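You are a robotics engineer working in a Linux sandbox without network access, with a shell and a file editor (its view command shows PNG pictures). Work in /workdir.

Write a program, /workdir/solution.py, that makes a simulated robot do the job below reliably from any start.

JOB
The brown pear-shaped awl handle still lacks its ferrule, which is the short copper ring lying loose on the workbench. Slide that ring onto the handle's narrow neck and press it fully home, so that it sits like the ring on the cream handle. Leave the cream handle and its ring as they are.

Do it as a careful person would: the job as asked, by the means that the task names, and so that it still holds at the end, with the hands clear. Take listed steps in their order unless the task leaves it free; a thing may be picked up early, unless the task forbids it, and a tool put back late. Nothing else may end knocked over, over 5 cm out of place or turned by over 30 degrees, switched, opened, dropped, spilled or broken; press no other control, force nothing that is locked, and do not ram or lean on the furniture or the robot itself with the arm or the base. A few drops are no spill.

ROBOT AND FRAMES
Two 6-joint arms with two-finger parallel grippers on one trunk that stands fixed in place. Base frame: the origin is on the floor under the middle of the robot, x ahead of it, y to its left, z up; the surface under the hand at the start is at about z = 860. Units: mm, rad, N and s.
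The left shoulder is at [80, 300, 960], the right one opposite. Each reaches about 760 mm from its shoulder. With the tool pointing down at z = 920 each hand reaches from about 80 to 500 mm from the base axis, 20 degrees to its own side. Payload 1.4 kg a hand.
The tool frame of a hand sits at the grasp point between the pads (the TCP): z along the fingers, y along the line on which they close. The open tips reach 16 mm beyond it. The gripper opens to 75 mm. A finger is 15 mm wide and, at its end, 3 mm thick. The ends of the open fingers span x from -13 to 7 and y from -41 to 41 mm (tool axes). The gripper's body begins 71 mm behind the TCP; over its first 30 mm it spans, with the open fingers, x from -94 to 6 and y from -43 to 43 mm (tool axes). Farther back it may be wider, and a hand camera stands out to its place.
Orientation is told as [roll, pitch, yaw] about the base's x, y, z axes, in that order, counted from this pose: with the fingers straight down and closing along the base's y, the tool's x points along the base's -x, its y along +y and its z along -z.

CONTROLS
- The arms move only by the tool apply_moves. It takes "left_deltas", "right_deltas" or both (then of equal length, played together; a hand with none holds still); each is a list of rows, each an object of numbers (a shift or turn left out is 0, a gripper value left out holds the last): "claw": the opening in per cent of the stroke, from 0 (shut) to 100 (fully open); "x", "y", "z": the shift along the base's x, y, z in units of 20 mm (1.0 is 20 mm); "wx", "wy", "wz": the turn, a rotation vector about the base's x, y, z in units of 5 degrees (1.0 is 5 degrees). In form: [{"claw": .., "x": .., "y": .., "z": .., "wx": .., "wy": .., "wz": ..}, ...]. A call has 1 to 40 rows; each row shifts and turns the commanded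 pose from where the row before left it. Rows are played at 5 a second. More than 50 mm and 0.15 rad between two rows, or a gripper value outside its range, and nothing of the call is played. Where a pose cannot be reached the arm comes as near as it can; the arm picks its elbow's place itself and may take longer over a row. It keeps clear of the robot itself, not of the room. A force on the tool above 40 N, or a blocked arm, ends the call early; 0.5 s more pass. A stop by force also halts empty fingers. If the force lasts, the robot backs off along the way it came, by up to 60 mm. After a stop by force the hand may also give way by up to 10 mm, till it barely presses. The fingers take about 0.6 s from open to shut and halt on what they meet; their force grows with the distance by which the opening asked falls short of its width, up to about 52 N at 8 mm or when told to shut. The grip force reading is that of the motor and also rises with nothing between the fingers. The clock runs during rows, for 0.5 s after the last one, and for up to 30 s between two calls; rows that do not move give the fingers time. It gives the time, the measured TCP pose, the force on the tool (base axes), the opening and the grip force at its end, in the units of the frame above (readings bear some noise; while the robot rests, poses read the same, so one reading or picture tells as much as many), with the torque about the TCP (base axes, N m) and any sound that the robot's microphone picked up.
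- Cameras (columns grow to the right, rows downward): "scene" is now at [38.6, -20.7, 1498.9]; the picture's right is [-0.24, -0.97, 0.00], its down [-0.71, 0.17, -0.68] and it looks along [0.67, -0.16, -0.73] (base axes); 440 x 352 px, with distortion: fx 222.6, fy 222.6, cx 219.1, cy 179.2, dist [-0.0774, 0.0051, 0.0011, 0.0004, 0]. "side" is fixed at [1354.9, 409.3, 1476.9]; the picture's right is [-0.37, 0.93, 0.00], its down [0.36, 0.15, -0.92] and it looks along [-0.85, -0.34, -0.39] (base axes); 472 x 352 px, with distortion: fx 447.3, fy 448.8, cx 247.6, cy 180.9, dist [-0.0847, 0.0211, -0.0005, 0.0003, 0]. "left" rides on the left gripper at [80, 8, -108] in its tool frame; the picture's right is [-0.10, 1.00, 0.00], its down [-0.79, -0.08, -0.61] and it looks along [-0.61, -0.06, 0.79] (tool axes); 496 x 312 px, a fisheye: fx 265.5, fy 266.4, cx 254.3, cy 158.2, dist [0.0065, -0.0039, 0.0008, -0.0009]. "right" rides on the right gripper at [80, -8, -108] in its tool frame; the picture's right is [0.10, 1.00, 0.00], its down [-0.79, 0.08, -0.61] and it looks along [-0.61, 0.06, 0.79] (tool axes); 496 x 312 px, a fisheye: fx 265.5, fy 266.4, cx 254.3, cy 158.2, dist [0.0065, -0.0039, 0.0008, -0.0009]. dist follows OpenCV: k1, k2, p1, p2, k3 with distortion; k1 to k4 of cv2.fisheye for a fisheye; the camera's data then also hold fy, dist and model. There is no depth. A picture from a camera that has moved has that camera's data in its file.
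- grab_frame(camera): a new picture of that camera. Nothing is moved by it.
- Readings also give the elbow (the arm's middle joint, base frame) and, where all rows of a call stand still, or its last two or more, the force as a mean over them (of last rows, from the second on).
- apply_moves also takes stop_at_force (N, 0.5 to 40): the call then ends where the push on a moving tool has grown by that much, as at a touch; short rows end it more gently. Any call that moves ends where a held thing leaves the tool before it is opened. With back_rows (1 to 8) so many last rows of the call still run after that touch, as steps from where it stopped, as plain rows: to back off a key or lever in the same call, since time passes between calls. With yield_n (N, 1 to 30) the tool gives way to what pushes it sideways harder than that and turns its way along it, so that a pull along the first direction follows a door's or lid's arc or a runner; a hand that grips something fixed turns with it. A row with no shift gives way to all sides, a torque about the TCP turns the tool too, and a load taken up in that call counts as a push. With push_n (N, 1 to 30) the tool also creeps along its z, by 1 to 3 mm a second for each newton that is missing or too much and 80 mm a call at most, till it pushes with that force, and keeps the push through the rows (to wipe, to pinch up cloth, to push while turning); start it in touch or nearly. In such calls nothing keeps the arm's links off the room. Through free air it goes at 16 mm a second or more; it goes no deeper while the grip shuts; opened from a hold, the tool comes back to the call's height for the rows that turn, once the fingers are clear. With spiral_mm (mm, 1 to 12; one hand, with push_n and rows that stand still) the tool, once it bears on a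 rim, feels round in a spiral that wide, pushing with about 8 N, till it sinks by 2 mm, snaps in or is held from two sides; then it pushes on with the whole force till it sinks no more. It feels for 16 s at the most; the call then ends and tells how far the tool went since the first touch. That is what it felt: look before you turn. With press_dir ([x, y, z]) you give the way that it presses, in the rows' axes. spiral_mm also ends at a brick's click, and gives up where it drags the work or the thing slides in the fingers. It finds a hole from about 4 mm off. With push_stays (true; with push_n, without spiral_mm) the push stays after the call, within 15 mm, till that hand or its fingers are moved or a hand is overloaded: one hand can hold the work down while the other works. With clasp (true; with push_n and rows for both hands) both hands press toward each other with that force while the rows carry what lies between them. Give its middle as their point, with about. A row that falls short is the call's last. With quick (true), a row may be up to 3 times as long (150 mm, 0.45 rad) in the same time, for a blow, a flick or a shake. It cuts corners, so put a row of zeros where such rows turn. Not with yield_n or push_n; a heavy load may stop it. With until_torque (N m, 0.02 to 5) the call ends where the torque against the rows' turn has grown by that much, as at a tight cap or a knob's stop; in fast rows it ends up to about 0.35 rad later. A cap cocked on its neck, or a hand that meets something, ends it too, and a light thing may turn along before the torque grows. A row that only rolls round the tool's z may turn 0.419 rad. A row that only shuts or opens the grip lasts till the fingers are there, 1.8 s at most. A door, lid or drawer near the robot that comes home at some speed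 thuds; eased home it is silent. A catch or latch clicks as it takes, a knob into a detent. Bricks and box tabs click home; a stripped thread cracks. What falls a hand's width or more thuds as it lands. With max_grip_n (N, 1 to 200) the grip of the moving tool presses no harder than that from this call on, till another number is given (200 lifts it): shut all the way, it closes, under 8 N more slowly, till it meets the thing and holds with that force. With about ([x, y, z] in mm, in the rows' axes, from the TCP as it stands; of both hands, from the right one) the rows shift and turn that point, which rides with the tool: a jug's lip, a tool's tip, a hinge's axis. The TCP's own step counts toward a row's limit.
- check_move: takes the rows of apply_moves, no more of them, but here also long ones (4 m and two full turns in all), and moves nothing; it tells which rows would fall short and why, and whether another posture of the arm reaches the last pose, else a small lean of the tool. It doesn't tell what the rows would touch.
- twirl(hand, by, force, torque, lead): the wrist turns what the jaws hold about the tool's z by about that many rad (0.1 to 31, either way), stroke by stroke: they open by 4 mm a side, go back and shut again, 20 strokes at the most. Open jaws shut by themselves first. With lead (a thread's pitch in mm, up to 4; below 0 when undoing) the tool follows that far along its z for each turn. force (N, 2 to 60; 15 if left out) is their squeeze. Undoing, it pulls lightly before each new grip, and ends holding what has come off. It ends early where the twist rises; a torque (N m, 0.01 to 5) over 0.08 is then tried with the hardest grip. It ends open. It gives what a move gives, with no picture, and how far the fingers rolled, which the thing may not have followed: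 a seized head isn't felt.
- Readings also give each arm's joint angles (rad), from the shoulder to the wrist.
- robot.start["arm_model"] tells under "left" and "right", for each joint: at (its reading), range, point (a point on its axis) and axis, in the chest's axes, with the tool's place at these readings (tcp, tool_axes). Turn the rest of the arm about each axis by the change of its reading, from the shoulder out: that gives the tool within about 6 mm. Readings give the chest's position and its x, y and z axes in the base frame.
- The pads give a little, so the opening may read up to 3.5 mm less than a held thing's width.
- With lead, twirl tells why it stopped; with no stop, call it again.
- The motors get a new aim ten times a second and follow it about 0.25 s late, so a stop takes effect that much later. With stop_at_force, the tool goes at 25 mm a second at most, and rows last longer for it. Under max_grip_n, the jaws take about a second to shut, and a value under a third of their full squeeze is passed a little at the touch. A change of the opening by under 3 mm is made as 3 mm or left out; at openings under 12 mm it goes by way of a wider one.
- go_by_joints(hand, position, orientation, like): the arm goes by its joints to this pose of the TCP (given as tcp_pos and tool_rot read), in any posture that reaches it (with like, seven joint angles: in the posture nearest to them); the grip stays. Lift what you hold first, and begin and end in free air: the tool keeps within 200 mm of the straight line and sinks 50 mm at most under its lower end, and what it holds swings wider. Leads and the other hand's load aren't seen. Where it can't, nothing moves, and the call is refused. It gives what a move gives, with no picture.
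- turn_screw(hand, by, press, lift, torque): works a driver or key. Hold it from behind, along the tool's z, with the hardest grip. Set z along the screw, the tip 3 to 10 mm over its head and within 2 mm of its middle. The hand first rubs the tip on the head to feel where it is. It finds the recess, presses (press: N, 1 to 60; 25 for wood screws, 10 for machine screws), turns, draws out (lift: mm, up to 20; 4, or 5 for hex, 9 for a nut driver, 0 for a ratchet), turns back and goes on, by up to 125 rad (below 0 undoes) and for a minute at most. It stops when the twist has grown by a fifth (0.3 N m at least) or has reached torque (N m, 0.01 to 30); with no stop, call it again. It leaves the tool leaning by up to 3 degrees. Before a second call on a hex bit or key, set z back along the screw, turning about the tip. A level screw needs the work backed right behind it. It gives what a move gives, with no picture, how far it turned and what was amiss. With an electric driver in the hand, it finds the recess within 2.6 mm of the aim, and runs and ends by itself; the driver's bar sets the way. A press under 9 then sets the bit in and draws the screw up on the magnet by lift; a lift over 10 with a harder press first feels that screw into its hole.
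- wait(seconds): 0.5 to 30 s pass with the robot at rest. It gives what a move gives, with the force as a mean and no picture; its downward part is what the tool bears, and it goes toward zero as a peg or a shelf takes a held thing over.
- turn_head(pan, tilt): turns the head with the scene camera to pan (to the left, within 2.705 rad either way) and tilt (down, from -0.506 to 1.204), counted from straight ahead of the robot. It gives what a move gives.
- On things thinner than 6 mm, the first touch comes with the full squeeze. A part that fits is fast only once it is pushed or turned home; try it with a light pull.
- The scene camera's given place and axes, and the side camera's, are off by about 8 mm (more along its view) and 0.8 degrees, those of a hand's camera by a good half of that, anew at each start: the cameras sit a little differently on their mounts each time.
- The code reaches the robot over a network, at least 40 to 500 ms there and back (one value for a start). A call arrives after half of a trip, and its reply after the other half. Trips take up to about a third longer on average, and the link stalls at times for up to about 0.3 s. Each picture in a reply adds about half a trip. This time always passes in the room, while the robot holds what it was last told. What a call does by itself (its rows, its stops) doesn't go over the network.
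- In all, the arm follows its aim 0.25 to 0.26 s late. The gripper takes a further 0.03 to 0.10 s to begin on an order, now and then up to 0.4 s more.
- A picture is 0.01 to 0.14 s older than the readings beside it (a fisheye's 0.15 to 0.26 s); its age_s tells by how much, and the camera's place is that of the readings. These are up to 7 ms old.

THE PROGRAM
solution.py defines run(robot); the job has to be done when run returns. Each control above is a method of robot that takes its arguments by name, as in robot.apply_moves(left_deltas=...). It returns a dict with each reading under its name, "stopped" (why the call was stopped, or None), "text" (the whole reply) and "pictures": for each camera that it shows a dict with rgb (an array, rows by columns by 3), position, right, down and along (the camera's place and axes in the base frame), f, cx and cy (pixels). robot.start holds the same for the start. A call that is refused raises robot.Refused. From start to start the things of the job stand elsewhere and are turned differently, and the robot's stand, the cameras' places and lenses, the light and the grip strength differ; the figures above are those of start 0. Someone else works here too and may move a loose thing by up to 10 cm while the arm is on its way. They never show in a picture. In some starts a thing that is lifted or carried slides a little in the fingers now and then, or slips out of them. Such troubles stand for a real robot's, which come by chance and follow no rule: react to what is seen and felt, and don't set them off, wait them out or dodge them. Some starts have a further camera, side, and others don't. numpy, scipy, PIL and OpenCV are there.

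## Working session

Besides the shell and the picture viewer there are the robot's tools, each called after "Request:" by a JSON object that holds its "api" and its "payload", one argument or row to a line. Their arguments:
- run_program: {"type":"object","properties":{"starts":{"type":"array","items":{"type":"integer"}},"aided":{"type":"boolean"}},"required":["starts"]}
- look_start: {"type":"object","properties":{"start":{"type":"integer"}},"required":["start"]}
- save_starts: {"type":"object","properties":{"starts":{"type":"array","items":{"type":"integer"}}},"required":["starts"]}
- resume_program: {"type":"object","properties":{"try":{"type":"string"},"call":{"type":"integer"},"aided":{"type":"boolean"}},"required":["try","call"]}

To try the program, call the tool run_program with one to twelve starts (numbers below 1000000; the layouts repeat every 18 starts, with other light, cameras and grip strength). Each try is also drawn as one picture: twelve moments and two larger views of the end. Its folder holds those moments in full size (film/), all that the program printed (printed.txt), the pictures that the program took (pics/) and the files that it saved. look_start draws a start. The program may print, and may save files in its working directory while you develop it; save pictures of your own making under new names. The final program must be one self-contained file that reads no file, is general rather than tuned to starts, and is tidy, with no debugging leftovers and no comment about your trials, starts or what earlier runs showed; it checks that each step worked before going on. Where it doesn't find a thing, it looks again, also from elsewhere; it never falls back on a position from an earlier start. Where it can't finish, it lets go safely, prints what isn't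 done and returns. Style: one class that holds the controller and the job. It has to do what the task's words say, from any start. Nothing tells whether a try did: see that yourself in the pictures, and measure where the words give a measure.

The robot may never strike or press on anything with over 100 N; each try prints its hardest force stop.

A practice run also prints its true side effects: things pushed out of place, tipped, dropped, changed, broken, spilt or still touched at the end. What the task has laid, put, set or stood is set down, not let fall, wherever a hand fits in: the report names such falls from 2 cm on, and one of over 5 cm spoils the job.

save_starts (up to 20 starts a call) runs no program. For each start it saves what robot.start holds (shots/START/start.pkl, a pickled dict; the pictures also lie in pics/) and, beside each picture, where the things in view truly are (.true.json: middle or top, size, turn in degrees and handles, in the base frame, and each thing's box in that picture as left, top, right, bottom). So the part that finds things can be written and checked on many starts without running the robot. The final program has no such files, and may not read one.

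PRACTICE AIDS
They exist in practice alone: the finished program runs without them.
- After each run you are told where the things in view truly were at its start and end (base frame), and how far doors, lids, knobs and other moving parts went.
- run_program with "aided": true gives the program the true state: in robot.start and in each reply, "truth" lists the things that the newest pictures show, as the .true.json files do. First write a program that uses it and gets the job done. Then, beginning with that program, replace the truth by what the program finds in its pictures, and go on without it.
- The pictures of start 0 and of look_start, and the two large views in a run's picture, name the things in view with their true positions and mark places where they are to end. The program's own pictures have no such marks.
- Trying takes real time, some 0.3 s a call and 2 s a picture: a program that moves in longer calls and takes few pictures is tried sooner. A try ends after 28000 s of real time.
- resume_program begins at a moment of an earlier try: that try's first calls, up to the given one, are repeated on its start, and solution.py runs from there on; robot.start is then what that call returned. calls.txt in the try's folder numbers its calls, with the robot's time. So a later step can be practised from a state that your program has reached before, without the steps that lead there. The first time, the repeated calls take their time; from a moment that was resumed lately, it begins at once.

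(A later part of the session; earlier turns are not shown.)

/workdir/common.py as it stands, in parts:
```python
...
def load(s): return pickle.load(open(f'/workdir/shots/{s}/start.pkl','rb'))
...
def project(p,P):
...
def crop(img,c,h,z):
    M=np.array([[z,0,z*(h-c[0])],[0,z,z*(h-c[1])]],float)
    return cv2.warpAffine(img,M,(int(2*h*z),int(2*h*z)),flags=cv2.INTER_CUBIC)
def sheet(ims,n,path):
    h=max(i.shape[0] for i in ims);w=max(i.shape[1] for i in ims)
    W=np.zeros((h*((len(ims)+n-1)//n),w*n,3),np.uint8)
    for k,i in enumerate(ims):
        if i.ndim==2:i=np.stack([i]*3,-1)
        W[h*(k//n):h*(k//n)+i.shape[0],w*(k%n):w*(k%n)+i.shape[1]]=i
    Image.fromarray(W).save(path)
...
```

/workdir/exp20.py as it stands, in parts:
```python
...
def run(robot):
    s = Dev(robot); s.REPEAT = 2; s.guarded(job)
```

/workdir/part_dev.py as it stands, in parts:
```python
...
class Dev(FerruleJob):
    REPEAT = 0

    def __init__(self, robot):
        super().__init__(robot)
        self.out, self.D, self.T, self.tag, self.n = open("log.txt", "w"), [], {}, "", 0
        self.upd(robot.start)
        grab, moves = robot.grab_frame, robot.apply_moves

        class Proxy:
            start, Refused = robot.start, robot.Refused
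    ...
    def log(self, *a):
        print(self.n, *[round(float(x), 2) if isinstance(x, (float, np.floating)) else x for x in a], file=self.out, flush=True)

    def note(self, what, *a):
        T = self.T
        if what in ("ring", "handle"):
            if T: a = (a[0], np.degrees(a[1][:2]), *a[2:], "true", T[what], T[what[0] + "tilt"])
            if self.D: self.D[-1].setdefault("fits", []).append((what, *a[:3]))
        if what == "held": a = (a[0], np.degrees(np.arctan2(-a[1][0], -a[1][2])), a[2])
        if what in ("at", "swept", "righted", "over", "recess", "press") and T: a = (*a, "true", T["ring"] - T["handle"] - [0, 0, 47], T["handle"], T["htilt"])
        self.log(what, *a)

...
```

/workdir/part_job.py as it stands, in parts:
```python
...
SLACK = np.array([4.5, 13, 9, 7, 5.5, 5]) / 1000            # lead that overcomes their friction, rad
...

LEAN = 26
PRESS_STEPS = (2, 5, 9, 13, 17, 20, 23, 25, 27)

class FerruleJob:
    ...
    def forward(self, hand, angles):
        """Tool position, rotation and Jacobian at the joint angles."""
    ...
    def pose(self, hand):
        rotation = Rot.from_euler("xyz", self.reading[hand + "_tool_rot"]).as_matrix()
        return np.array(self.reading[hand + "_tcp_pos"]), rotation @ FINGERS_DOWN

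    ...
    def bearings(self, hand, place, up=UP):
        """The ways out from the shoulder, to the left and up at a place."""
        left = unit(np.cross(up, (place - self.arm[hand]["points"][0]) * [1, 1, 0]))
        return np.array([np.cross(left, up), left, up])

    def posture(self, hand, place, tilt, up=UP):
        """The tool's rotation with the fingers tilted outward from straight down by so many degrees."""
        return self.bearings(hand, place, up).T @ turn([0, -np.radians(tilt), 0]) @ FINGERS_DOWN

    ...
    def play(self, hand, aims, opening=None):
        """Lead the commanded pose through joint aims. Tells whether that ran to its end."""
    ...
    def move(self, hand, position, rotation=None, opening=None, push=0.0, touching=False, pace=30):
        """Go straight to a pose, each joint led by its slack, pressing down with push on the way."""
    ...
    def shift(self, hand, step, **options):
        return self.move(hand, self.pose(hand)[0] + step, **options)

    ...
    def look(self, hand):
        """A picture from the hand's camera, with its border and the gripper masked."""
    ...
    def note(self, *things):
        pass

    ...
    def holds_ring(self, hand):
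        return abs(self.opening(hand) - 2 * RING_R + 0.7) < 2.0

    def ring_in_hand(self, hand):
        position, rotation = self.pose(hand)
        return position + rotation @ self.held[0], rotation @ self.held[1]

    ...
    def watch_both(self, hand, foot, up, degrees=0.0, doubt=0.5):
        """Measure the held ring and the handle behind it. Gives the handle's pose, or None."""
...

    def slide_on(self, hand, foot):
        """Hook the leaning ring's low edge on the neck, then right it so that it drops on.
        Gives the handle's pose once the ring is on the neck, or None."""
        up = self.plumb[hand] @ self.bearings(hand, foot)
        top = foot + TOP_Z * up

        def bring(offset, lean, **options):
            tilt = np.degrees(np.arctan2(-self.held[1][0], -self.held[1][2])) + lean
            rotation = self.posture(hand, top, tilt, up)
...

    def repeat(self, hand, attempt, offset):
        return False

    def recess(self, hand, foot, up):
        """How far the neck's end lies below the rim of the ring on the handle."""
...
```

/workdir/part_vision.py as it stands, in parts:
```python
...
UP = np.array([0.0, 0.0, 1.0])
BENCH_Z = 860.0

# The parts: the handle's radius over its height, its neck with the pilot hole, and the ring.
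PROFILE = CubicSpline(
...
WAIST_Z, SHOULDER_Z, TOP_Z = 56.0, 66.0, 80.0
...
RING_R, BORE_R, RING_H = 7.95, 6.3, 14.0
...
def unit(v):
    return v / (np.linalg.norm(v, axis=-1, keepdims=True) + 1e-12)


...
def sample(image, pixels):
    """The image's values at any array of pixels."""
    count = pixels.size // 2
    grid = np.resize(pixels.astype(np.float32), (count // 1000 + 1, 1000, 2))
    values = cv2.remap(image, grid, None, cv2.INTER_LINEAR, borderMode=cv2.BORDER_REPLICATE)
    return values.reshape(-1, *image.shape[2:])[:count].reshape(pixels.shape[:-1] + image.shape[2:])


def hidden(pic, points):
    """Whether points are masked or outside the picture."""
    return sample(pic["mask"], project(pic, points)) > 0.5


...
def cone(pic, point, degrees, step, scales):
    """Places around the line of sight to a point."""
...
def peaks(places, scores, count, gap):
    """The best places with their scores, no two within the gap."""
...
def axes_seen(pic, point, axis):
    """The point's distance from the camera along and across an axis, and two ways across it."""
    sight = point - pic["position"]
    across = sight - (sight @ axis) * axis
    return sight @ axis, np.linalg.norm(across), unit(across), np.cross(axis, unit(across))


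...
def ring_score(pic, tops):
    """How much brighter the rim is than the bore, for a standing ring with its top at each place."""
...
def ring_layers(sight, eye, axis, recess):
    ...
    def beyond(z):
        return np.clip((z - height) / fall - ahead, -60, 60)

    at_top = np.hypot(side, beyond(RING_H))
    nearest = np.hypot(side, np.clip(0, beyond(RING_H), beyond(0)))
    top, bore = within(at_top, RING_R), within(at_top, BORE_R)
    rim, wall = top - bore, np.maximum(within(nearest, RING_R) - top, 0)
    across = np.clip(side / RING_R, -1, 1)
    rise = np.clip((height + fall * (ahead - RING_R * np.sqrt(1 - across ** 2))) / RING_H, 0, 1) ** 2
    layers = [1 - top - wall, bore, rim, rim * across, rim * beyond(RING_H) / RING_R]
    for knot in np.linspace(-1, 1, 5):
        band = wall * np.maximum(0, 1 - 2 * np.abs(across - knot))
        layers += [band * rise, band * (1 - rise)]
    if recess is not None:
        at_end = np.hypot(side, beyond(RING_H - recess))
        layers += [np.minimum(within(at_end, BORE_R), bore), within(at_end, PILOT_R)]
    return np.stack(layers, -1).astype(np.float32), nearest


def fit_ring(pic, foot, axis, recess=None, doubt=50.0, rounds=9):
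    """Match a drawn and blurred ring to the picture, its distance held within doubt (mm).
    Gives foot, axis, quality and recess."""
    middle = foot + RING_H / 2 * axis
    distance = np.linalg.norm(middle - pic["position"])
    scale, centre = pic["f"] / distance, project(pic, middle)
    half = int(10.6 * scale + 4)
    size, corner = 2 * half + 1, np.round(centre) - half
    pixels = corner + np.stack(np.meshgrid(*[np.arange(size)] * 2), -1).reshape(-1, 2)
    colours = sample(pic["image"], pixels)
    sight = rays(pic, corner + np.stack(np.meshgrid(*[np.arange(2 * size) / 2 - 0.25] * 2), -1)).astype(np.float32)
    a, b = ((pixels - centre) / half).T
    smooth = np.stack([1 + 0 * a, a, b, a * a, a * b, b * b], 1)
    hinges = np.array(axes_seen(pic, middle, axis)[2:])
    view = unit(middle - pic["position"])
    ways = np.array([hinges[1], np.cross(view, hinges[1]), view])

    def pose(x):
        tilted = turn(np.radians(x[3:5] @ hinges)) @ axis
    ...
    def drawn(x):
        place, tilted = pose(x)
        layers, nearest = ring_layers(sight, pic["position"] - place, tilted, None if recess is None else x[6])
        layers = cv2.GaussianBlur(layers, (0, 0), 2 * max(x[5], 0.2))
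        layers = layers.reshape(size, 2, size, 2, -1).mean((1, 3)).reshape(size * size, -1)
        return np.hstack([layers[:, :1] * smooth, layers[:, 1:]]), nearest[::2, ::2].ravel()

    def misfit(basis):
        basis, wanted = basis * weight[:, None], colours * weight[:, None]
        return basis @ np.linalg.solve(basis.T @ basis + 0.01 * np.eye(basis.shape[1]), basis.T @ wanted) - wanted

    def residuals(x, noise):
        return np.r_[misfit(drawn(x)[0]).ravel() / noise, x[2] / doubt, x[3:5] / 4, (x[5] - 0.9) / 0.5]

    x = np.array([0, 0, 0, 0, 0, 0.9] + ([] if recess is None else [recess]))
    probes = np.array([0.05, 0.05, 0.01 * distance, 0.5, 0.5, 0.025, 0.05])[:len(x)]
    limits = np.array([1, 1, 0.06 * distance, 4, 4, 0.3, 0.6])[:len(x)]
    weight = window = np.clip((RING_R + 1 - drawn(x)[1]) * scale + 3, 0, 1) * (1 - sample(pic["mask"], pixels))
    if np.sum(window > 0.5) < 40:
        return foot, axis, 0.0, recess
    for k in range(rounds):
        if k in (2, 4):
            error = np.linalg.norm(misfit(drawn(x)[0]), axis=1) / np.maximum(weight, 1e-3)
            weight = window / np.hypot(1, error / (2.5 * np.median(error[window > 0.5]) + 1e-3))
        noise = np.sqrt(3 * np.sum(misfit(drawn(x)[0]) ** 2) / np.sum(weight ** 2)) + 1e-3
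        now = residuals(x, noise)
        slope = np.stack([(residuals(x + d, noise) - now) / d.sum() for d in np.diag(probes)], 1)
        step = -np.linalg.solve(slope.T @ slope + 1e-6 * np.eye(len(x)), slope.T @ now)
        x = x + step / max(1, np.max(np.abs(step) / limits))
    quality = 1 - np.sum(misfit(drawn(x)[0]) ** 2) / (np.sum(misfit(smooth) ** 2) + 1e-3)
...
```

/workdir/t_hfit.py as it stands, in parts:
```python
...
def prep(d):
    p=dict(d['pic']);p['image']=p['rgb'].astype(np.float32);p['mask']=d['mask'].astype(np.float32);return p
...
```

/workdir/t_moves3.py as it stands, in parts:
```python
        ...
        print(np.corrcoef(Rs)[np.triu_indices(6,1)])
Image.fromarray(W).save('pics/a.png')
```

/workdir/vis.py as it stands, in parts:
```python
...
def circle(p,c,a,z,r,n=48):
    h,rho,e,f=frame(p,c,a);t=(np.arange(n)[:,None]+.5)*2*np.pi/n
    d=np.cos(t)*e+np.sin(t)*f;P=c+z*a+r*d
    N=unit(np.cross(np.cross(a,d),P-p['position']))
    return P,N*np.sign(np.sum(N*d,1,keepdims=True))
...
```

```bash
cd /workdir; cat t_hfit.py | head -30; sed -n 1,60p common.py
```

```text
import sys,pickle,glob
from part_vision import *
import part_vision as V
np.set_printoptions(suppress=True,precision=1,linewidth=200)
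def prep(d):
    p=dict(d['pic']);p['image']=p['rgb'].astype(np.float32);p['mask']=d['mask'].astype(np.float32);return p
def fit2(pic, foot, axis, neck, reach=8, mode='rel', swell=.5, sig=4., last=.8):
    first_middle, first_axis, grown = foot + 40 * axis, axis, 0.
    for width, blur in ((reach, 1.5), (min(reach, 4), 1.0), (2, last), (1.5, last)):
        points, normals = handle_outline(pic, foot, axis, neck)
        if len(points) < 20: return foot, axis, 0.0, 0
        colours = strips(pic, project(pic, points)+grown*normals, normals, width)
        level_=gaussian_filter1d(colours, 2 * blur + 4, 1) if mode=='rel' else colours.mean(1,keepdims=True)
        change = derivative(colours, blur) / (level_ + 10)
        edge = np.sqrt(change.mean(-1) ** 2 + 6 * np.sum(np.diff(change) ** 2, -1))
        strength = edge / (edge + 0.3)
        if width > 3:
            fall = np.maximum(-derivative(hue(colours), blur), 0); strength += 0.7 * fall / (fall + 0.1)
        middle = foot + 40 * axis
        hinges = np.array(axes_seen(pic, middle, axis)[2:])
        slope = slopes(pic, points, normals, [*np.eye(3), *(np.radians(np.cross(h, points - middle)) for h in hinges)])
        slope=np.c_[slope,np.ones(len(slope))]
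        drift = np.r_[middle - first_middle, hinges @ np.degrees(np.cross(first_axis, axis)),grown]
        move = best_move(strength, slope, width, np.array([0.1, 0.1, 0.1, 0.25, 1/sig,1/swell]), drift)
        axis = turn(np.radians(move[3:5] @ hinges)) @ axis; foot = middle + move[:3] - 40 * axis; grown+=move[5]
    on, inside, outside = (on_strips(strength, slope @ move + d).mean() for d in (0, -2.5, 2.5))
    return foot, axis, on - (inside + outside) / 2, grown
if __name__=='__main__':
  for f in sorted(glob.glob('runs/019_*/data.pkl')):
    D=pickle.load(open(f,'rb'));print(f,'ring ups',[x['fits'][0][2] for x in D if x['tag'].startswith('ring')][:5])
import json,glob,pickle,sys
import numpy as np, cv2
from PIL import Image, ImageDraw
def load(s): return pickle.load(open(f'/workdir/shots/{s}/start.pkl','rb'))
def truth(s):
    th={}
    for f in glob.glob(f'/workdir/shots/{s}/pics/*.true.json'):
        for t in json.load(open(f))['things']:
            th.setdefault(t['name'],t)
    return th
def project(p,P):
    P=np.asarray(P,float)
    d=P-np.asarray(p['position'])
    x=d@np.asarray(p['right']);y=d@np.asarray(p['down']);z=d@np.asarray(p['along'])
    k=p['dist']
    if p['model']=='fisheye':
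        r=np.hypot(x,y)+1e-12; t=np.arctan2(r,z); td=t*(1+k[0]*t**2+k[1]*t**4+k[2]*t**6+k[3]*t**8)
        u=x/r*td; v=y/r*td
    else:
        a=x/z;b=y/z;r2=a*a+b*b;g=1+k[0]*r2+k[1]*r2*r2+k[4]*r2**3
        u=a*g+2*k[2]*a*b+k[3]*(r2+2*a*a); v=b*g+k[2]*(r2+2*b*b)+2*k[3]*a*b
    return np.stack([p['cx']+p['f']*u,p['cy']+p['fy']*v],-1)
def crop(img,c,h,z):
    M=np.array([[z,0,z*(h-c[0])],[0,z,z*(h-c[1])]],float)
    return cv2.warpAffine(img,M,(int(2*h*z),int(2*h*z)),flags=cv2.INTER_CUBIC)
def sheet(ims,n,path):
    h=max(i.shape[0] for i in ims);w=max(i.shape[1] for i in ims)
    W=np.zeros((h*((len(ims)+n-1)//n),w*n,3),np.uint8)
    for k,i in enumerate(ims):
        if i.ndim==2:i=np.stack([i]*3,-1)
        W[h*(k//n):h*(k//n)+i.shape[0],w*(k%n):w*(k%n)+i.shape[1]]=i
    Image.fromarray(W).save(path)
def loadpic(path):
    p=json.load(open(path.replace('.png','.json')))
    for k in ('position','right','down','along','dist'): p[k]=np.array(p[k],float)
    p['rgb']=np.array(Image.open(path).convert('RGB'))
    return p
```

```bash
cd /workdir; cat > vr.py <<'EOF'
import sys,pickle
from common import crop,sheet
from t_hfit import *
D=pickle.load(open(sys.argv[1]+'/data.pkl','rb'));a,b=[int(v) for v in sys.argv[2].split(':')];ims=[]
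for x in D:
    if not a<=x['n']<=b or 'fits' not in x: continue
    p=prep(x);w,foot,ax,q=x['fits'][0];ax=unit(np.r_[np.radians(ax),1]) if len(ax)==2 else ax
    c=project(p,foot+7*ax);h=28;z=4
    im=crop(np.clip(p['image']*1.6,0,255).astype(np.uint8),c,h,z);im2=im.copy()
    t=np.linspace(0,6.283,40)[:,None];e1,e2=axes_seen(p,foot,ax)[2:]
    for r,zz in((RING_R,0),(RING_R,14),(BORE_R,14)):
        px=(project(p,foot+zz*ax+r*(np.cos(t)*e1+np.sin(t)*e2))-c+h)*z
        for u in px: cv2.circle(im2,tuple(np.round(u).astype(int)),0,(0,255,0))
    im=np.vstack([im[::-1,::-1],im2[::-1,::-1]]).copy();cv2.putText(im,f"{x['n']} d{np.linalg.norm(foot-p['position']):.0f} q{q:.2f}",(2,12),0,.45,(0,255,0));ims.append(im)
sheet(ims,6,'pics/a.png')
EOF
python vr.py runs/021_start21 14:32
```

```text
(no output)
```

View /workdir/pics/a.png

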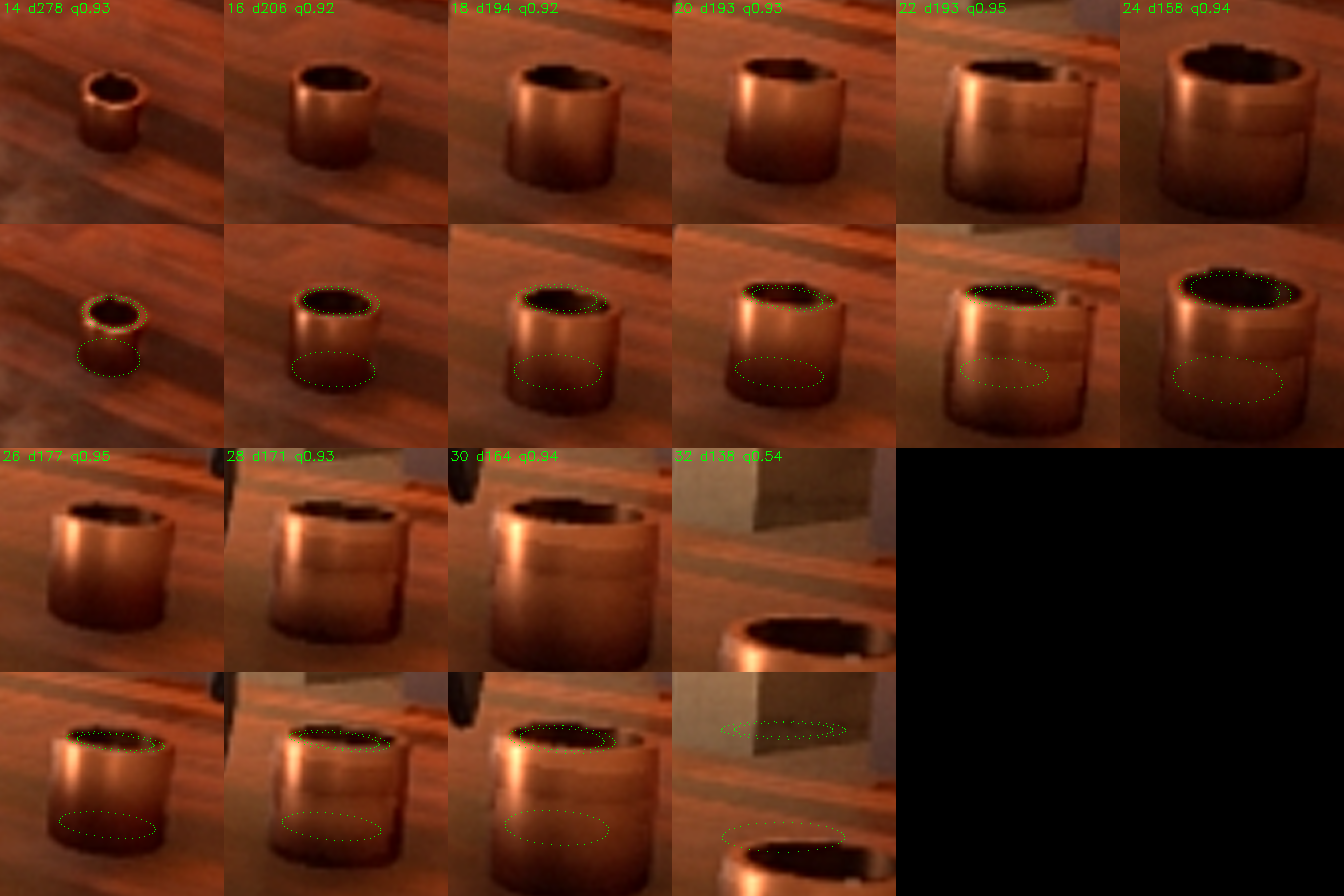

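```bash
cd /workdir; python - <<'EOF'
import pickle,glob
for f in sorted(glob.glob('runs/*/data.pkl')):
    try:
        D=pickle.load(open(f,'rb'))
        print(f,len(D),list(D[0].keys()) if D else None, sum(1 for x in D if 'ring' in x.get('tag','')))
    except Exception as e: print(f,e)
EOF
```

```text
runs/005_start1/data.pkl 9 ['tag', 'cam', 'pic', 'truth', 'T', 'pose', 'width'] 0
runs/005_start13/data.pkl 9 ['tag', 'cam', 'pic', 'truth', 'T', 'pose', 'width'] 0
runs/005_start16/data.pkl 9 ['tag', 'cam', 'pic', 'truth', 'T', 'pose', 'width'] 0
runs/005_start22/data.pkl 9 ['tag', 'cam', 'pic', 'truth', 'T', 'pose', 'width'] 0
runs/005_start3/data.pkl 9 ['tag', 'cam', 'pic', 'truth', 'T', 'pose', 'width'] 0
runs/005_start5/data.pkl 9 ['tag', 'cam', 'pic', 'truth', 'T', 'pose', 'width'] 0
runs/005_start6/data.pkl 9 ['tag', 'cam', 'pic', 'truth', 'T', 'pose', 'width'] 0
runs/005_start9/data.pkl 9 ['tag', 'cam', 'pic', 'truth', 'T', 'pose', 'width'] 0
runs/006_start10/data.pkl 35 ['tag', 'cam', 'pic', 'T', 'pose', 'width', 'n'] 0
runs/009_start7/data.pkl 26 ['tag', 'cam', 'pic', 'T', 'pose', 'width', 'n'] 0
runs/010_start7/data.pkl 25 ['tag', 'cam', 'pic', 'T', 'pose', 'width', 'n'] 0
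runs/011_start7/data.pkl 80 ['tag', 'cam', 'pic', 'T', 'pose', 'width', 'n'] 0
runs/012_start7/data.pkl 19 ['tag', 'cam', 'pic', 'T', 'pose', 'width', 'n'] 0
runs/015_start7/data.pkl 170 ['tag', 'cam', 'pic', 'T', 'pose', 'width', 'n'] 0
runs/016_start7/data.pkl 185 ['tag', 'cam', 'pic', 'T', 'pose', 'width', 'n'] 0
runs/017_start7/data.pkl 8 ['tag', 'cam', 'pic', 'T', 'pose', 'width', 'n'] 0
runs/019_start19/data.pkl 46 ['tag', 'cam', 'pic', 'mask', 'T', 'pose', 'width', 'n'] 6
runs/019_start21/data.pkl 47 ['tag', 'cam', 'pic', 'mask', 'T', 'pose', 'width', 'n'] 11
runs/019_start7/data.pkl 77 ['tag', 'cam', 'pic', 'mask', 'T', 'pose', 'width', 'n'] 9
runs/020_start21/data.pkl 0 None 0
runs/020_start7/data.pkl 0 None 0
runs/021_start19/data.pkl 75 ['tag', 'cam', 'pic', 'mask', 'T', 'pose', 'width', 'n'] 4
runs/021_start21/data.pkl 16 ['tag', 'cam', 'pic', 'mask', 'T', 'pose', 'width', 'n'] 10
runs/021_start7/data.pkl 78 ['tag', 'cam', 'pic', 'mask', 'T', 'pose', 'width', 'n'] 5
runs/022_start19/data.pkl 0 None 0
runs/022_start7/data.pkl 0 None 0
```

```bash
cd /workdir; cp part_vision.py part_vision_old.py; python - <<'EOF'
s=open('part_vision.py').read()
s=s.replace("""    layers = [1 - top - wall, bore, rim, rim * across, rim * beyond(RING_H) / RING_R]
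""","""    layers = [1 - top - wall, bore, bore * across, bore * across ** 2, rim, rim * across, rim * beyond(RING_H) / RING_R]
""")
s=s.replace("""def fit_ring(pic, foot, axis, recess=None, doubt=50.0, rounds=9):
    \"\"\"Match a drawn and blurred ring to the picture, its distance held within doubt (mm).
    Gives foot, axis, quality and recess.\"\"\"""","""def fit_ring(pic, foot, axis, recess=None, doubt=50.0, rounds=9, spread=0.0):
    \"\"\"Match a drawn and blurred ring to the picture, its distance held within doubt (mm) and first
    tried out over a spread (share of it). Gives foot, axis, quality and recess.\"\"\"""")
s=s.replace("half = int(10.6 * scale + 4)","margin = 1 + 10 * spread\n    half = int((9.6 + 1.5 * margin) * scale + 4)")
s=s.replace("np.clip((RING_R + 1 - drawn(x)[1])","np.clip((RING_R + margin - drawn(x)[1])")
s=s.replace("""    for k in range(rounds):
        if k in (2, 4):""","""    if spread:
        nearer = ways @ (foot + RING_H * axis - pic["position"])
        x = min((np.r_[share * nearer, x[3:]] for share in np.linspace(-spread, spread, 17)),
                key=lambda x: np.sum(misfit(drawn(x)[0]) ** 2))
    for k in range(rounds):
        if k in (2, 4):""")
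open('part_vision.py','w').write(s)
EOF
cat > t_ring.py <<'EOF'
import sys,pickle,glob,time
from t_hfit import *
def see(pic,foot,up,degrees,spread):
    top = foot + RING_H * up
    distance = np.linalg.norm(top - pic["position"])
    tops = cone(pic, top, degrees, 1.0, (0.88, 1, 1.14))
    tops = tops[~hidden(pic, tops)]
    for place, score in peaks(tops, ring_score(pic, tops), 1, 10):
        place = pic["position"] + distance * unit(place - pic["position"])
        foot, axis = fit_ring(pic, place - RING_H * up, up, rounds=4,spread=spread)[:2]
        foot, axis, quality, _ = fit_ring(pic, foot + RING_H / 2 * (axis - up), up)
        return foot,axis,quality
for f in sys.argv[1:]:
    D=pickle.load(open(f+'/data.pkl','rb'));print(f)
    for x in D:
        if 'fits' not in x or x['fits'][0][0]!='ring' or not x['tag'].startswith('ring'): continue
        p=prep(x);w,foot,ax,q=x['fits'][0];up=unit(np.r_[np.radians([3,-1]),1]) if '21' in f[-2:] else UP
        top=foot+14*up;o=[];t=time.time()
        for s in (.85,1,1.15):
            g=p['position']+(top-p['position'])*s-14*up
            r=see(p,g,up,4,.24);o.append(f"{np.linalg.norm(r[0]-p['position']):6.1f} {r[2]:.2f} {np.degrees(r[1][:2])}")
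        print(x['n'],f"{np.linalg.norm(foot-p['position']):6.1f}",'|'.join(o),r[0],round((time.time()-t)/3,2))
EOF
python t_ring.py runs/021_start21 runs/019_start21 runs/021_start7 runs/021_start19
```

```text
runs/021_start21
14  278.3  277.9 0.94 [ 1.5 -1.5]| 277.9 0.94 [ 1.5 -1.5]| 277.8 0.94 [ 1.5 -1.5] [630.4 -51.1 846. ] 0.15
16  206.0  192.3 0.94 [ 4.1 -0.3]| 241.2 0.96 [3.2 0.2]| 240.7 0.96 [3.1 0.1] [668.6 -35.4 832.1] 0.23
18  193.5  161.4 0.90 [ 5.1 -2.8]| 195.8 0.94 [ 1.8 -0.7]| 183.2 0.92 [ 1.1 -2.2] [654.9 -39.5 845.4] 0.25
20  193.1  205.2 0.92 [-1.2 -1. ]| 199.3 0.94 [ 2.7 -2.4]| 198.3 0.94 [ 2.5 -2.4] [669.9 -26.7 839.6] 0.26
22  193.0  199.9 0.95 [ 2.3 -1.1]| 171.3 0.95 [ 0.7 -3.2]| 171.6 0.95 [ 0.4 -3.4] [673.  -23.6 843.3] 0.25
24  157.9  146.6 0.94 [ 2.2 -1.5]| 148.4 0.94 [ 1.6 -2. ]| 162.5 0.91 [ 0.9 -7.4] [665.7 -23.  839.4] 0.35
26  176.6  150.0 0.92 [ 6.  -2.4]| 161.2 0.94 [ 5.4 -0.9]| 185.4 0.95 [ 4.7 -1.5] [664.6 -35.6 842.3] 0.35
28  170.8  172.3 0.91 [ 4.2 -1.4]| 163.0 0.92 [ 3.9 -2.4]| 143.4 0.85 [ 4.7 -0.6] [644.8 -44.6 850.4] 0.35
30  163.7  160.9 0.94 [ 1.3 -1.7]| 160.1 0.94 [ 1.2 -2.1]| 140.9 0.93 [ 1.  -2.6] [659.6 -28.1 847.2] 0.41
32  138.4  134.2 0.49 [ 3.7 -3.5]| 148.5 0.64 [-9.8 -6.7]| 146.2 0.49 [-0.9  2.6] [671.6 -16.7 836.3] 0.48
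runs/019_start21
14  278.3  277.5 0.95 [ 4.2 -1.1]| 277.5 0.95 [ 4.2 -1.1]| 277.5 0.95 [ 4.2 -1.1] [630.  -51.7 846.1] 0.16
16  197.7  197.5 0.96 [ 3.9 -0.9]| 198.1 0.95 [ 4.  -0.9]| 207.6 0.95 [ 5.6 -0.8] [641.7 -48.6 845.7] 0.24
18  168.2  164.9 0.92 [ 3.1 -1.3]| 166.2 0.88 [ 5.7 -2.1]| 202.4 0.94 [ 2.1 -0.6] [663.1 -35.7 839. ] 0.28
20  145.4  144.8 0.94 [ 4.5 -0.6]| 144.8 0.94 [ 4.5 -0.6]| 144.8 0.94 [ 4.5 -0.6] [629.1 -50.5 854.4] 0.38
22  144.9  144.9 0.94 [ 4.3 -0.9]| 144.9 0.94 [ 4.3 -0.9]| 167.6 0.92 [ 4.1 -0.3] [648.6 -40.5 847.8] 0.39
24  147.8  147.1 0.94 [ 3.  -1.9]| 147.2 0.94 [ 3. -2.]| 147.2 0.94 [ 3. -2.] [629.3 -50.3 854.9] 0.37
26  150.7  149.5 0.95 [ 2.8 -1.8]| 149.5 0.95 [ 2.9 -1.8]| 149.8 0.95 [ 2.8 -1.8] [630.  -50.9 855.7] 0.37
28  147.8  164.4 0.92 [ 2.5 -1.4]| 165.5 0.93 [ 3.7 -1.1]| 167.3 0.93 [ 1.6 -0.7] [647.1 -42.  848.6] 0.36
30  147.6  147.4 0.94 [ 3.3 -1.6]| 147.4 0.94 [ 3.3 -1.6]| 147.5 0.94 [ 3.3 -1.6] [629.6 -52.5 854.5] 0.4
32  149.7  149.7 0.93 [ 3.1 -1.7]| 149.7 0.93 [ 3.1 -1.7]| 149.8 0.93 [ 3.1 -1.7] [631.7 -52.8 854.3] 0.36
34  149.3  149.2 0.95 [ 3.2 -1.9]| 149.2 0.95 [ 3.2 -1.9]| 149.3 0.95 [ 3.2 -1.9] [630.7 -52.4 854.1] 0.38
runs/021_start7
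14  273.3  273.6 0.97 [2.4 1.1]| 273.6 0.97 [2.4 1. ]| 273.7 0.97 [2.3 1. ] [429.4 -48.9 851.3] 0.17
16  187.8  189.3 0.96 [1.2 0.1]| 189.2 0.96 [1.3 0.1]| 189.2 0.96 [1.3 0.1] [430.7 -50.4 855.6] 0.27
18  163.9  164.3 0.95 [ 1.6 -0.1]| 164.4 0.96 [ 1.6 -0. ]| 164.3 0.95 [ 1.6 -0.1] [431.7 -52.7 855.9] 0.31
20  148.5  148.3 0.96 [ 1.8 -0.3]| 148.2 0.97 [ 1.9 -0.3]| 148.3 0.96 [ 1.8 -0.3] [432.  -51.9 857.1] 0.38
22  147.0  147.2 0.96 [2.4 0.5]| 147.1 0.96 [2.5 0.6]| 146.9 0.96 [2.6 0.7] [431.3 -51.7 857.4] 0.37
runs/021_start19
14  261.5  261.8 0.97 [-5.3 -1.3]| 261.8 0.97 [-5.2 -1.3]| 261.8 0.97 [-5.2 -1.3] [565.6 -40.9 875.7] 0.17
16  172.3  172.4 0.97 [-5.5 -0.8]| 172.4 0.97 [-5.4 -0.8]| 172.5 0.97 [-5.5 -0.8] [557.6 -42.2 875.1] 0.29
18  149.4  149.3 0.98 [-5.4 -0.8]| 149.3 0.98 [-5.4 -0.8]| 149.3 0.97 [-5.3 -0.8] [554.3 -42.4 874.7] 0.35
20  136.5  136.8 0.98 [-5.1 -0.6]| 136.8 0.97 [-5.1 -0.5]| 136.7 0.98 [-5.1 -0.6] [553.  -43.  874.9] 0.44
```

```bash
cd /workdir; python - <<'EOF'
s=open('part_vision.py').read()
s=s.replace("""    for knot in np.linspace(-1, 1, 5):
        band = wall * np.maximum(0, 1 - 2 * np.abs(across - knot))
""","""    for knot in np.linspace(-1, 1, KN):
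        band = wall * np.maximum(0, 1 - (KN - 1) / 2 * np.abs(across - knot))
""")
s=s.replace("""    colours = sample(pic["image"], pixels)
    sight""","""    colours = GAM(sample(pic["image"], pixels))
    sight""")
s=s.replace("BENCH_Z = 860.0","BENCH_Z = 860.0\nKN=5\nGAM=lambda v:v")
open('part_vision.py','w').write(s)
EOF
cat > t_ring2.py <<'EOF'
import sys,pickle,glob,time
from t_ring import see
from t_hfit import *
S=[]
for f in ('runs/021_start21','runs/019_start21'):
    for x in pickle.load(open(f+'/data.pkl','rb')):
        if 'fits' not in x or x['fits'][0][0]!='ring' or not x['tag'].startswith('ring') or (x['n']==32 and '021' in f) or x['n']==14: continue
        p=prep(x);foot=x['fits'][0][1];up=unit(np.r_[np.radians([3.5,-1]),1])
        d=np.linalg.norm(p['position']-[630,-51,853]) if '021' in f else np.linalg.norm(foot-p['position'])
        top=p['position']+unit(foot+14*up-p['position'])*(d-3)
        S.append((p,top,up,d))
for kn,gam,sp in ((5,0,0),(9,0,0),(5,1,0),(9,1,0),(9,0,.2),(9,1,.2),(13,1,.2)):
    V.KN=kn;V.GAM=(lambda v:40*np.log(v+12)) if gam else (lambda v:v);t=time.time()
    E=np.array([[np.linalg.norm(see(p,p['position']+(top-p['position'])*s-14*up,up,4,sp)[0]-p['position'])-d for p,top,up,d in S] for s in (.9,1,1.1)])
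    print(kn,gam,sp,'bad',(np.abs(E)>7).sum(),round((time.time()-t)/E.size,2));print(np.round(E).astype(int))
EOF
sed -i 's/^for f in sys.argv\[1:\]:/for f in (sys.argv[1:] if __name__=="__main__" else []):/' t_ring.py; python t_ring2.py
```

```text
5 0 0 bad 17 0.23
[[-2 -1 -5 -5 -3  2  8  1 -1 -3 -1  0 -1 -1 -1  0  0  0]
 [-2  6  0 -6 26  8  1 -1  7 15 -1  0 -1 -1 18  0  0  0]
 [38 25 30 47 31 29 35 32 16 26  0  0  0  0 18  2  0  0]]
9 0 0 bad 12 0.31
[[ -1  -1  -6 -10  -2  -1  -8  -4  -4  -5  -6   0  -1  -2  -6   0   0   0]
 [ -2   2   0  -1  23   1   1  -2  -4   5  -1   0  -1  -2   0   0   0   0]
 [ 30  21   6  38  23   8   7  29  20   6  -1   1   0  -1  18   2   0   0]]
5 1 0 bad 17 0.25
[[ -2  -1   0 -11  -3   0  -5  -8  -3  -5   0   1   0  -1   0   0   0   0]
 [ -2  -1   0 -11  26   0  -2  -7  -3  14   0   1   0  -1   0   0   0   0]
 [ 38  32   7  40  34  12  16  31   6  15   1   1   1   0  17  12   0   0]]
9 1 0 bad 13 0.32
[[ -2  -1  -1 -10 -10  -2  -7  -8  -5  -5  -5   1  -4  -2   0   1   0   0]
 [ -2  -1  -1  -1  21  -1   0  -1  -5   6   0   1   0  -2   0   1   0   0]
 [ 21  26   4  32  23   0   9  27   2   5   0   2   0  -1  17  10   0   0]]
9 0 0.2 bad 11 0.42
[[-2 -1 -6 16 23 -1 -9 -1 -4 -5 -1  0 -1 -2  0  0  0  0]
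 [-2 -1 -6 42 22 -2  3 20 -4 -3 -1  0 -1 -2  0  0  0  0]
 [-1 -1 -7 52 23 -3  8 -9 -4  5 -1  0 -1 -2  0  0  0  0]]
9 1 0.2 bad 8 0.37
[[ -2  -1  -1 -10 -10  -2  -6  -9  -5  -5   0   1   0  -2   1   1   0   0]
 [ -2  -1  -1 -10  24  -1   0  -1  -5  -5   0   1   0  -2   0   1   0   0]
 [ -2  -1  -5  44  23  -1   1  40  -5  -5   0   1   0  -2   0   1   0   0]]
13 1 0.2 bad 5 0.44
[[ -2  -2  -2 -12  -3  -3  -5  -8  -5  -6  -1   1   0  -3   0   0   0  -1]
 [ -2  -2  -2  -3  -3  -2  -2  -2  -5  -6  -1   1   0  -3   0   0   0  -1]
 [ -2  -2  -5  42  24  -4  -2  36  -5  -6  -1   1   0  -3   0   0   0  -1]]
```

```bash
cd /workdir; sed -i 's/for kn,gam,sp in .*/for kn,gam,sp in ((7,0,0),(7,1,0),(9,1,0),(13,1,0),(13,0,0)):/; s/(.9,1,1.1)/(.72,.8,.88,.96)/' t_ring2.py; python t_ring2.py
```

```text
7 0 0 bad 17 0.33
[[ -2  -2  -8 -16  -5  -1 -19 -12  -3  -6 -13 -12 -14  -8  -9 -13 -11  -8]
 [ -2  -1  -1  -8  -3  -1 -12  -7  -3  -6  -2 -10  -8  -2  -1  -5  -5  -1]
 [ -2  -2  -2  -3  -2  -1  -2  -3  -4  -6  -1   0  -1  -2   0   0   0   0]
 [ -2  -2  -2  -3  -1  -1  -2  -3  -4  -6  -1   0  -1  -2   0   0   0   0]]
7 1 0 bad 17 0.33
[[ -2  -8  -4 -21 -10  -3 -23 -13  -4  -7 -11 -12 -11 -10 -10 -10 -10  -9]
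 [ -2  -1  -1 -18  -7  -1 -16  -9  -4  -6  -1  -7  -7  -4   0  -2   0  -4]
 [ -2  -1  -1  -2  -3  -1  -2  -3  -4  -6   0   1   0  -1   0   0   0   0]
 [ -2  -1  -2  -2  -3  -1  -2  -3  -5  -6   0   1   0  -1   0   0   0   0]]
9 1 0 bad 25 0.39
[[ -2  -7  -8 -17 -11  -4 -18 -14  -5  -8 -19 -12 -17 -10 -15 -13 -16 -16]
 [ -2  -1  -3 -11 -11  -3 -16 -10  -5  -5  -5  -3  -8  -2  -3  -1  -3  -4]
 [ -2  -1  -1 -10 -10  -5 -10  -9  -5  -5  -5   1  -4  -2   1   1   0   0]
 [ -2  -1  -1 -10   0  -2   1  -9  -5  -5   0   1   0  -2   1   1   0   0]]
13 1 0 bad 25 0.47
[[ -2  -8  -8 -22 -12  -5 -18 -14  -5  -7 -15 -13 -14  -6  -7  -9 -23 -10]
 [ -2  -2  -3 -13  -9  -3 -17 -10  -5  -6  -5   0 -10  -4  -2  -2  -8  -5]
 [ -2  -2  -2 -12  -4  -3  -8  -9  -5  -6  -1   1   0  -3   0   0   0   0]
 [ -2  -2  -2 -12  -3  -3  -2  -8  -5  -6  -1   1   0  -3   0   0   0  -1]]
13 0 0 bad 20 0.47
[[ -2  -4  -8 -19 -11  -5 -22 -13  -4  -7 -15 -14 -16  -7  -7 -10  -9 -11]
 [ -2  -2  -8 -12  -4  -3 -16  -9  -4  -6  -5  -2 -11  -3  -3  -2  -3  -4]
 [ -1  -2  -7 -12  -2  -1  -2  -8  -4  -6  -1   0  -1  -2  -1  -1  -1  -1]
 [ -1  -2  -2 -11   0  -1  -2  -4  -4  -6  -1   0  -1  -2  -1  -1  -1  -1]]
```

```bash
cd /workdir; sed -i 's/for kn,gam,sp in .*/for kn,gam,sp in ((7,0,0),(7,1,0),(7,1,.12)):/; s/(.72,.8,.88,.96)/(.84,1,1.05,1.12)/' t_ring2.py; python t_ring2.py
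```

```text
7 0 0 bad 16 0.25
[[-2 -2 -2 -7 -2 -1 -3 -6 -3 -6 -1 -1 -4 -1 -1  0  0  0]
 [-2 -1 -2 -3 21 -1 -2 -3 -3  1  0  0 -1 -2  0  0  0  0]
 [-2 -1 -2 32 21 -1  3 27 -3 14  0  0  0  1  0  5  0  0]
 [25 20 30 36 22  1 18 26 22 14  1  0  0  5 19  5  1  0]]
7 1 0 bad 17 0.25
[[ -2  -1  -1 -17  -3  -1 -13  -9  -4  -6   0   0  -1  -1   0   0   0   0]
 [ -2  -1  -1  -1  20  -1  -2  -3  -5   3   0   1   0  -1   0   1   0   0]
 [ -2  -1  -1  29  20  -1   6  25  -5   5   1   1   1   0   0  11   0   1]
 [ 26  12   5  35  25   0  19  28  -5   5   2   1   1  10  19   9   2   0]]
7 1 0.12 bad 9 0.32
[[-2 -1 -2 -6 -3 -1 -2 -3 -5 -6  0  1  0 -1  0  0  0  0]
 [-2 -1 -2 -1 24 -1 -2 -3 -5 -6  0  1  0 -1  0  0  0  0]
 [-2 -1 -2 35 26 -1 19 32 -4 -6  0  1  0 -2  0  0  0  0]
 [-2 -1 -1 36 25 -1 18 39 -4 -6  0  1  0 -1  0  1  0  0]]
```

```bash
cd /workdir; cp part_vision_old.py part_vision.py; python - <<'EOF'
s=open('part_vision.py').read()
s=s.replace("""    layers = [1 - top - wall, bore, rim, rim * across, rim * beyond(RING_H) / RING_R]
    for knot in np.linspace(-1, 1, 5):
        band = wall * np.maximum(0, 1 - 2 * np.abs(across - knot))
""","""    layers = [1 - top - wall, bore, bore * across, bore * across ** 2, rim, rim * across, rim * beyond(RING_H) / RING_R]
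    for knot in np.linspace(-1, 1, 7):
        band = wall * np.maximum(0, 1 - 3 * np.abs(across - knot))
""")
open('part_vision.py','w').write(s)
s=open('part_job.py').read()
s=s.replace("""            place = pic["position"] + distance * unit(place - pic["position"])
            foot, axis = fit_ring""","""            place = pic["position"] + 0.92 * distance * unit(place - pic["position"])  # it shrinks onto the outline
            foot, axis = fit_ring""")
a=s.index("    def slide_on(");b=s.index("    def repeat(")
s=s[:a]+'''    def nudge(self, hand, way, distances):
        """Lead the joints a way with just enough to start them, and on by each of some distances."""
        angles = self.angles(hand)
        rate = np.linalg.solve(self.forward(hand, angles)[2], np.r_[way, 0, 0, 0])
        for distance in distances:
            self.play(hand, [angles + SLACK * np.tanh(rate / 0.0005) + distance * rate])
            yield self.pose(hand)[0]

    def slide_on(self, hand, foot):
        """Hook the leaning ring's low edge on the neck, then right it so that it drops on.
        Gives the handle's pose once the ring is on the neck, or None."""
        up = self.plumb[hand] @ self.bearings(hand, foot)
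        ways = self.bearings(hand, foot, up)
        top = foot + TOP_Z * up

        def bring(place, lean, **options):
            tilt = np.degrees(np.arctan2(-self.held[1][0], -self.held[1][2])) + lean
            rotation = self.posture(hand, top, tilt, up)
            self.move(hand, place - rotation @ self.held[0], rotation, **options)

        def measure(degrees=0.0, doubt=0.5):
            """The ring's offset from the neck's end, and where that end is."""
            seen = self.watch_both(hand, top - TOP_Z * up, up, degrees, doubt) if self.holds_ring(hand) else None
            if seen is None:
                raise LookupError
            end = seen[0] + TOP_Z * seen[1]
            return ways @ (self.ring_in_hand(hand)[0] - end), end

        try:
            bring(top + [-70, 0, 45] @ ways, 0)
            top = measure(12.0)[1]
            ways = self.bearings(hand, top, up)
            bring(top + [-14, 0, 16] @ ways, 0)
            top = upright = measure(4.0)[1]
            bring(top + [-10, 0, 12] @ ways, LEAN, pace=15)
            top = measure(3.0)[1]
            righting = upright - top
            self.note("righting", ways @ righting)
            for attempt in range(12):
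                for k in range(5):
                    bring(top + HOVER @ ways, LEAN, pace=10)
                    offset, top = measure()
                    self.note("at", offset)
                    if np.all(np.abs(offset - HOVER) < [2, 1.6 + 0.2 * k, 3.5]):
                        break
                bring(top + [HOVER[0], offset[1], -2.2] @ ways, LEAN, touching=True, pace=4)
                self.note("down", ways @ (self.ring_in_hand(hand)[0] - top))
                bring(top + [3, offset[1], -1.2] @ ways, LEAN, touching=True, pace=3)
                start = self.pose(hand)[0]
                self.note("dragged", ways @ (self.ring_in_hand(hand)[0] - top), self.spy(hand))
                if (self.ring_in_hand(hand)[0] - top) @ up < 1.0:
                    for position in self.nudge(hand, up, np.arange(-1.6, 4, 0.45)):
                        if (position - start) @ up > 0.25:
                            break
                self.note("eased", ways @ (self.ring_in_hand(hand)[0] - top), self.spy(hand))
                angles = self.angles(hand)
                load = self.load(hand, angles, up)
                self.play(hand, [angles + SLACK * np.tanh(load / 0.001) + k * load for k in (0.5, 1.0, 1.5)])
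                self.note("pushed", ways @ (self.ring_in_hand(hand)[0] - top), self.spy(hand))
                bring(top + righting - 4 * up, -2, push=1.5, touching=True, pace=10)
                offset, end = measure(3.0, 2.0)
                self.note("righted", offset)
                if offset[2] < -5 and not self.repeat(hand, attempt, offset):
                    return end - TOP_Z * up, up
                self.shift(hand, (8 - offset[2]) * up, touching=True, pace=8)
                bring(top + [-8, 0, 9] @ ways, LEAN, pace=15)
                top = measure(3.0)[1]
        except LookupError:
            pass
        return None

    def spy(self, hand):
        return ""

'''+s[b:]
s=s.replace("LEAN = 26\n","LEAN = 12\nHOVER = np.array([-3.5, 0, 5])\n")
open('part_job.py','w').write(s)
s=open('part_dev.py').read()
s=s.replace('''("at", "swept", "righted", "over", "recess", "press") and T: a = (*a, "true", T["ring"] - T["handle"] - [0, 0, 47], T["handle"], T["htilt"])''','''("at", "dragged", "eased", "pushed", "righted", "over", "recess", "press") and T: a = (*a, "true", self.bearings("right", T["handle"]) @ (T["ring"] - T["handle"] - [0, 0, 47]), T["handle"], T["htilt"], T["rtilt"])''')
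s=s.replace('''    def repeat(''','''    def spy(self, hand):
        if self.SPY: self.look(hand)
        return ""

    def repeat(''').replace("REPEAT = 0","REPEAT = 0\n    SPY = False")
open('part_dev.py','w').write(s)
EOF
sed -i 's/s.REPEAT = 2;/s.REPEAT = 4; s.SPY = True;/' exp20.py; cat part_vision.py part_job.py part_dev.py exp20.py > solution.py; python -c "import solution"
```

```text
(no output)
```

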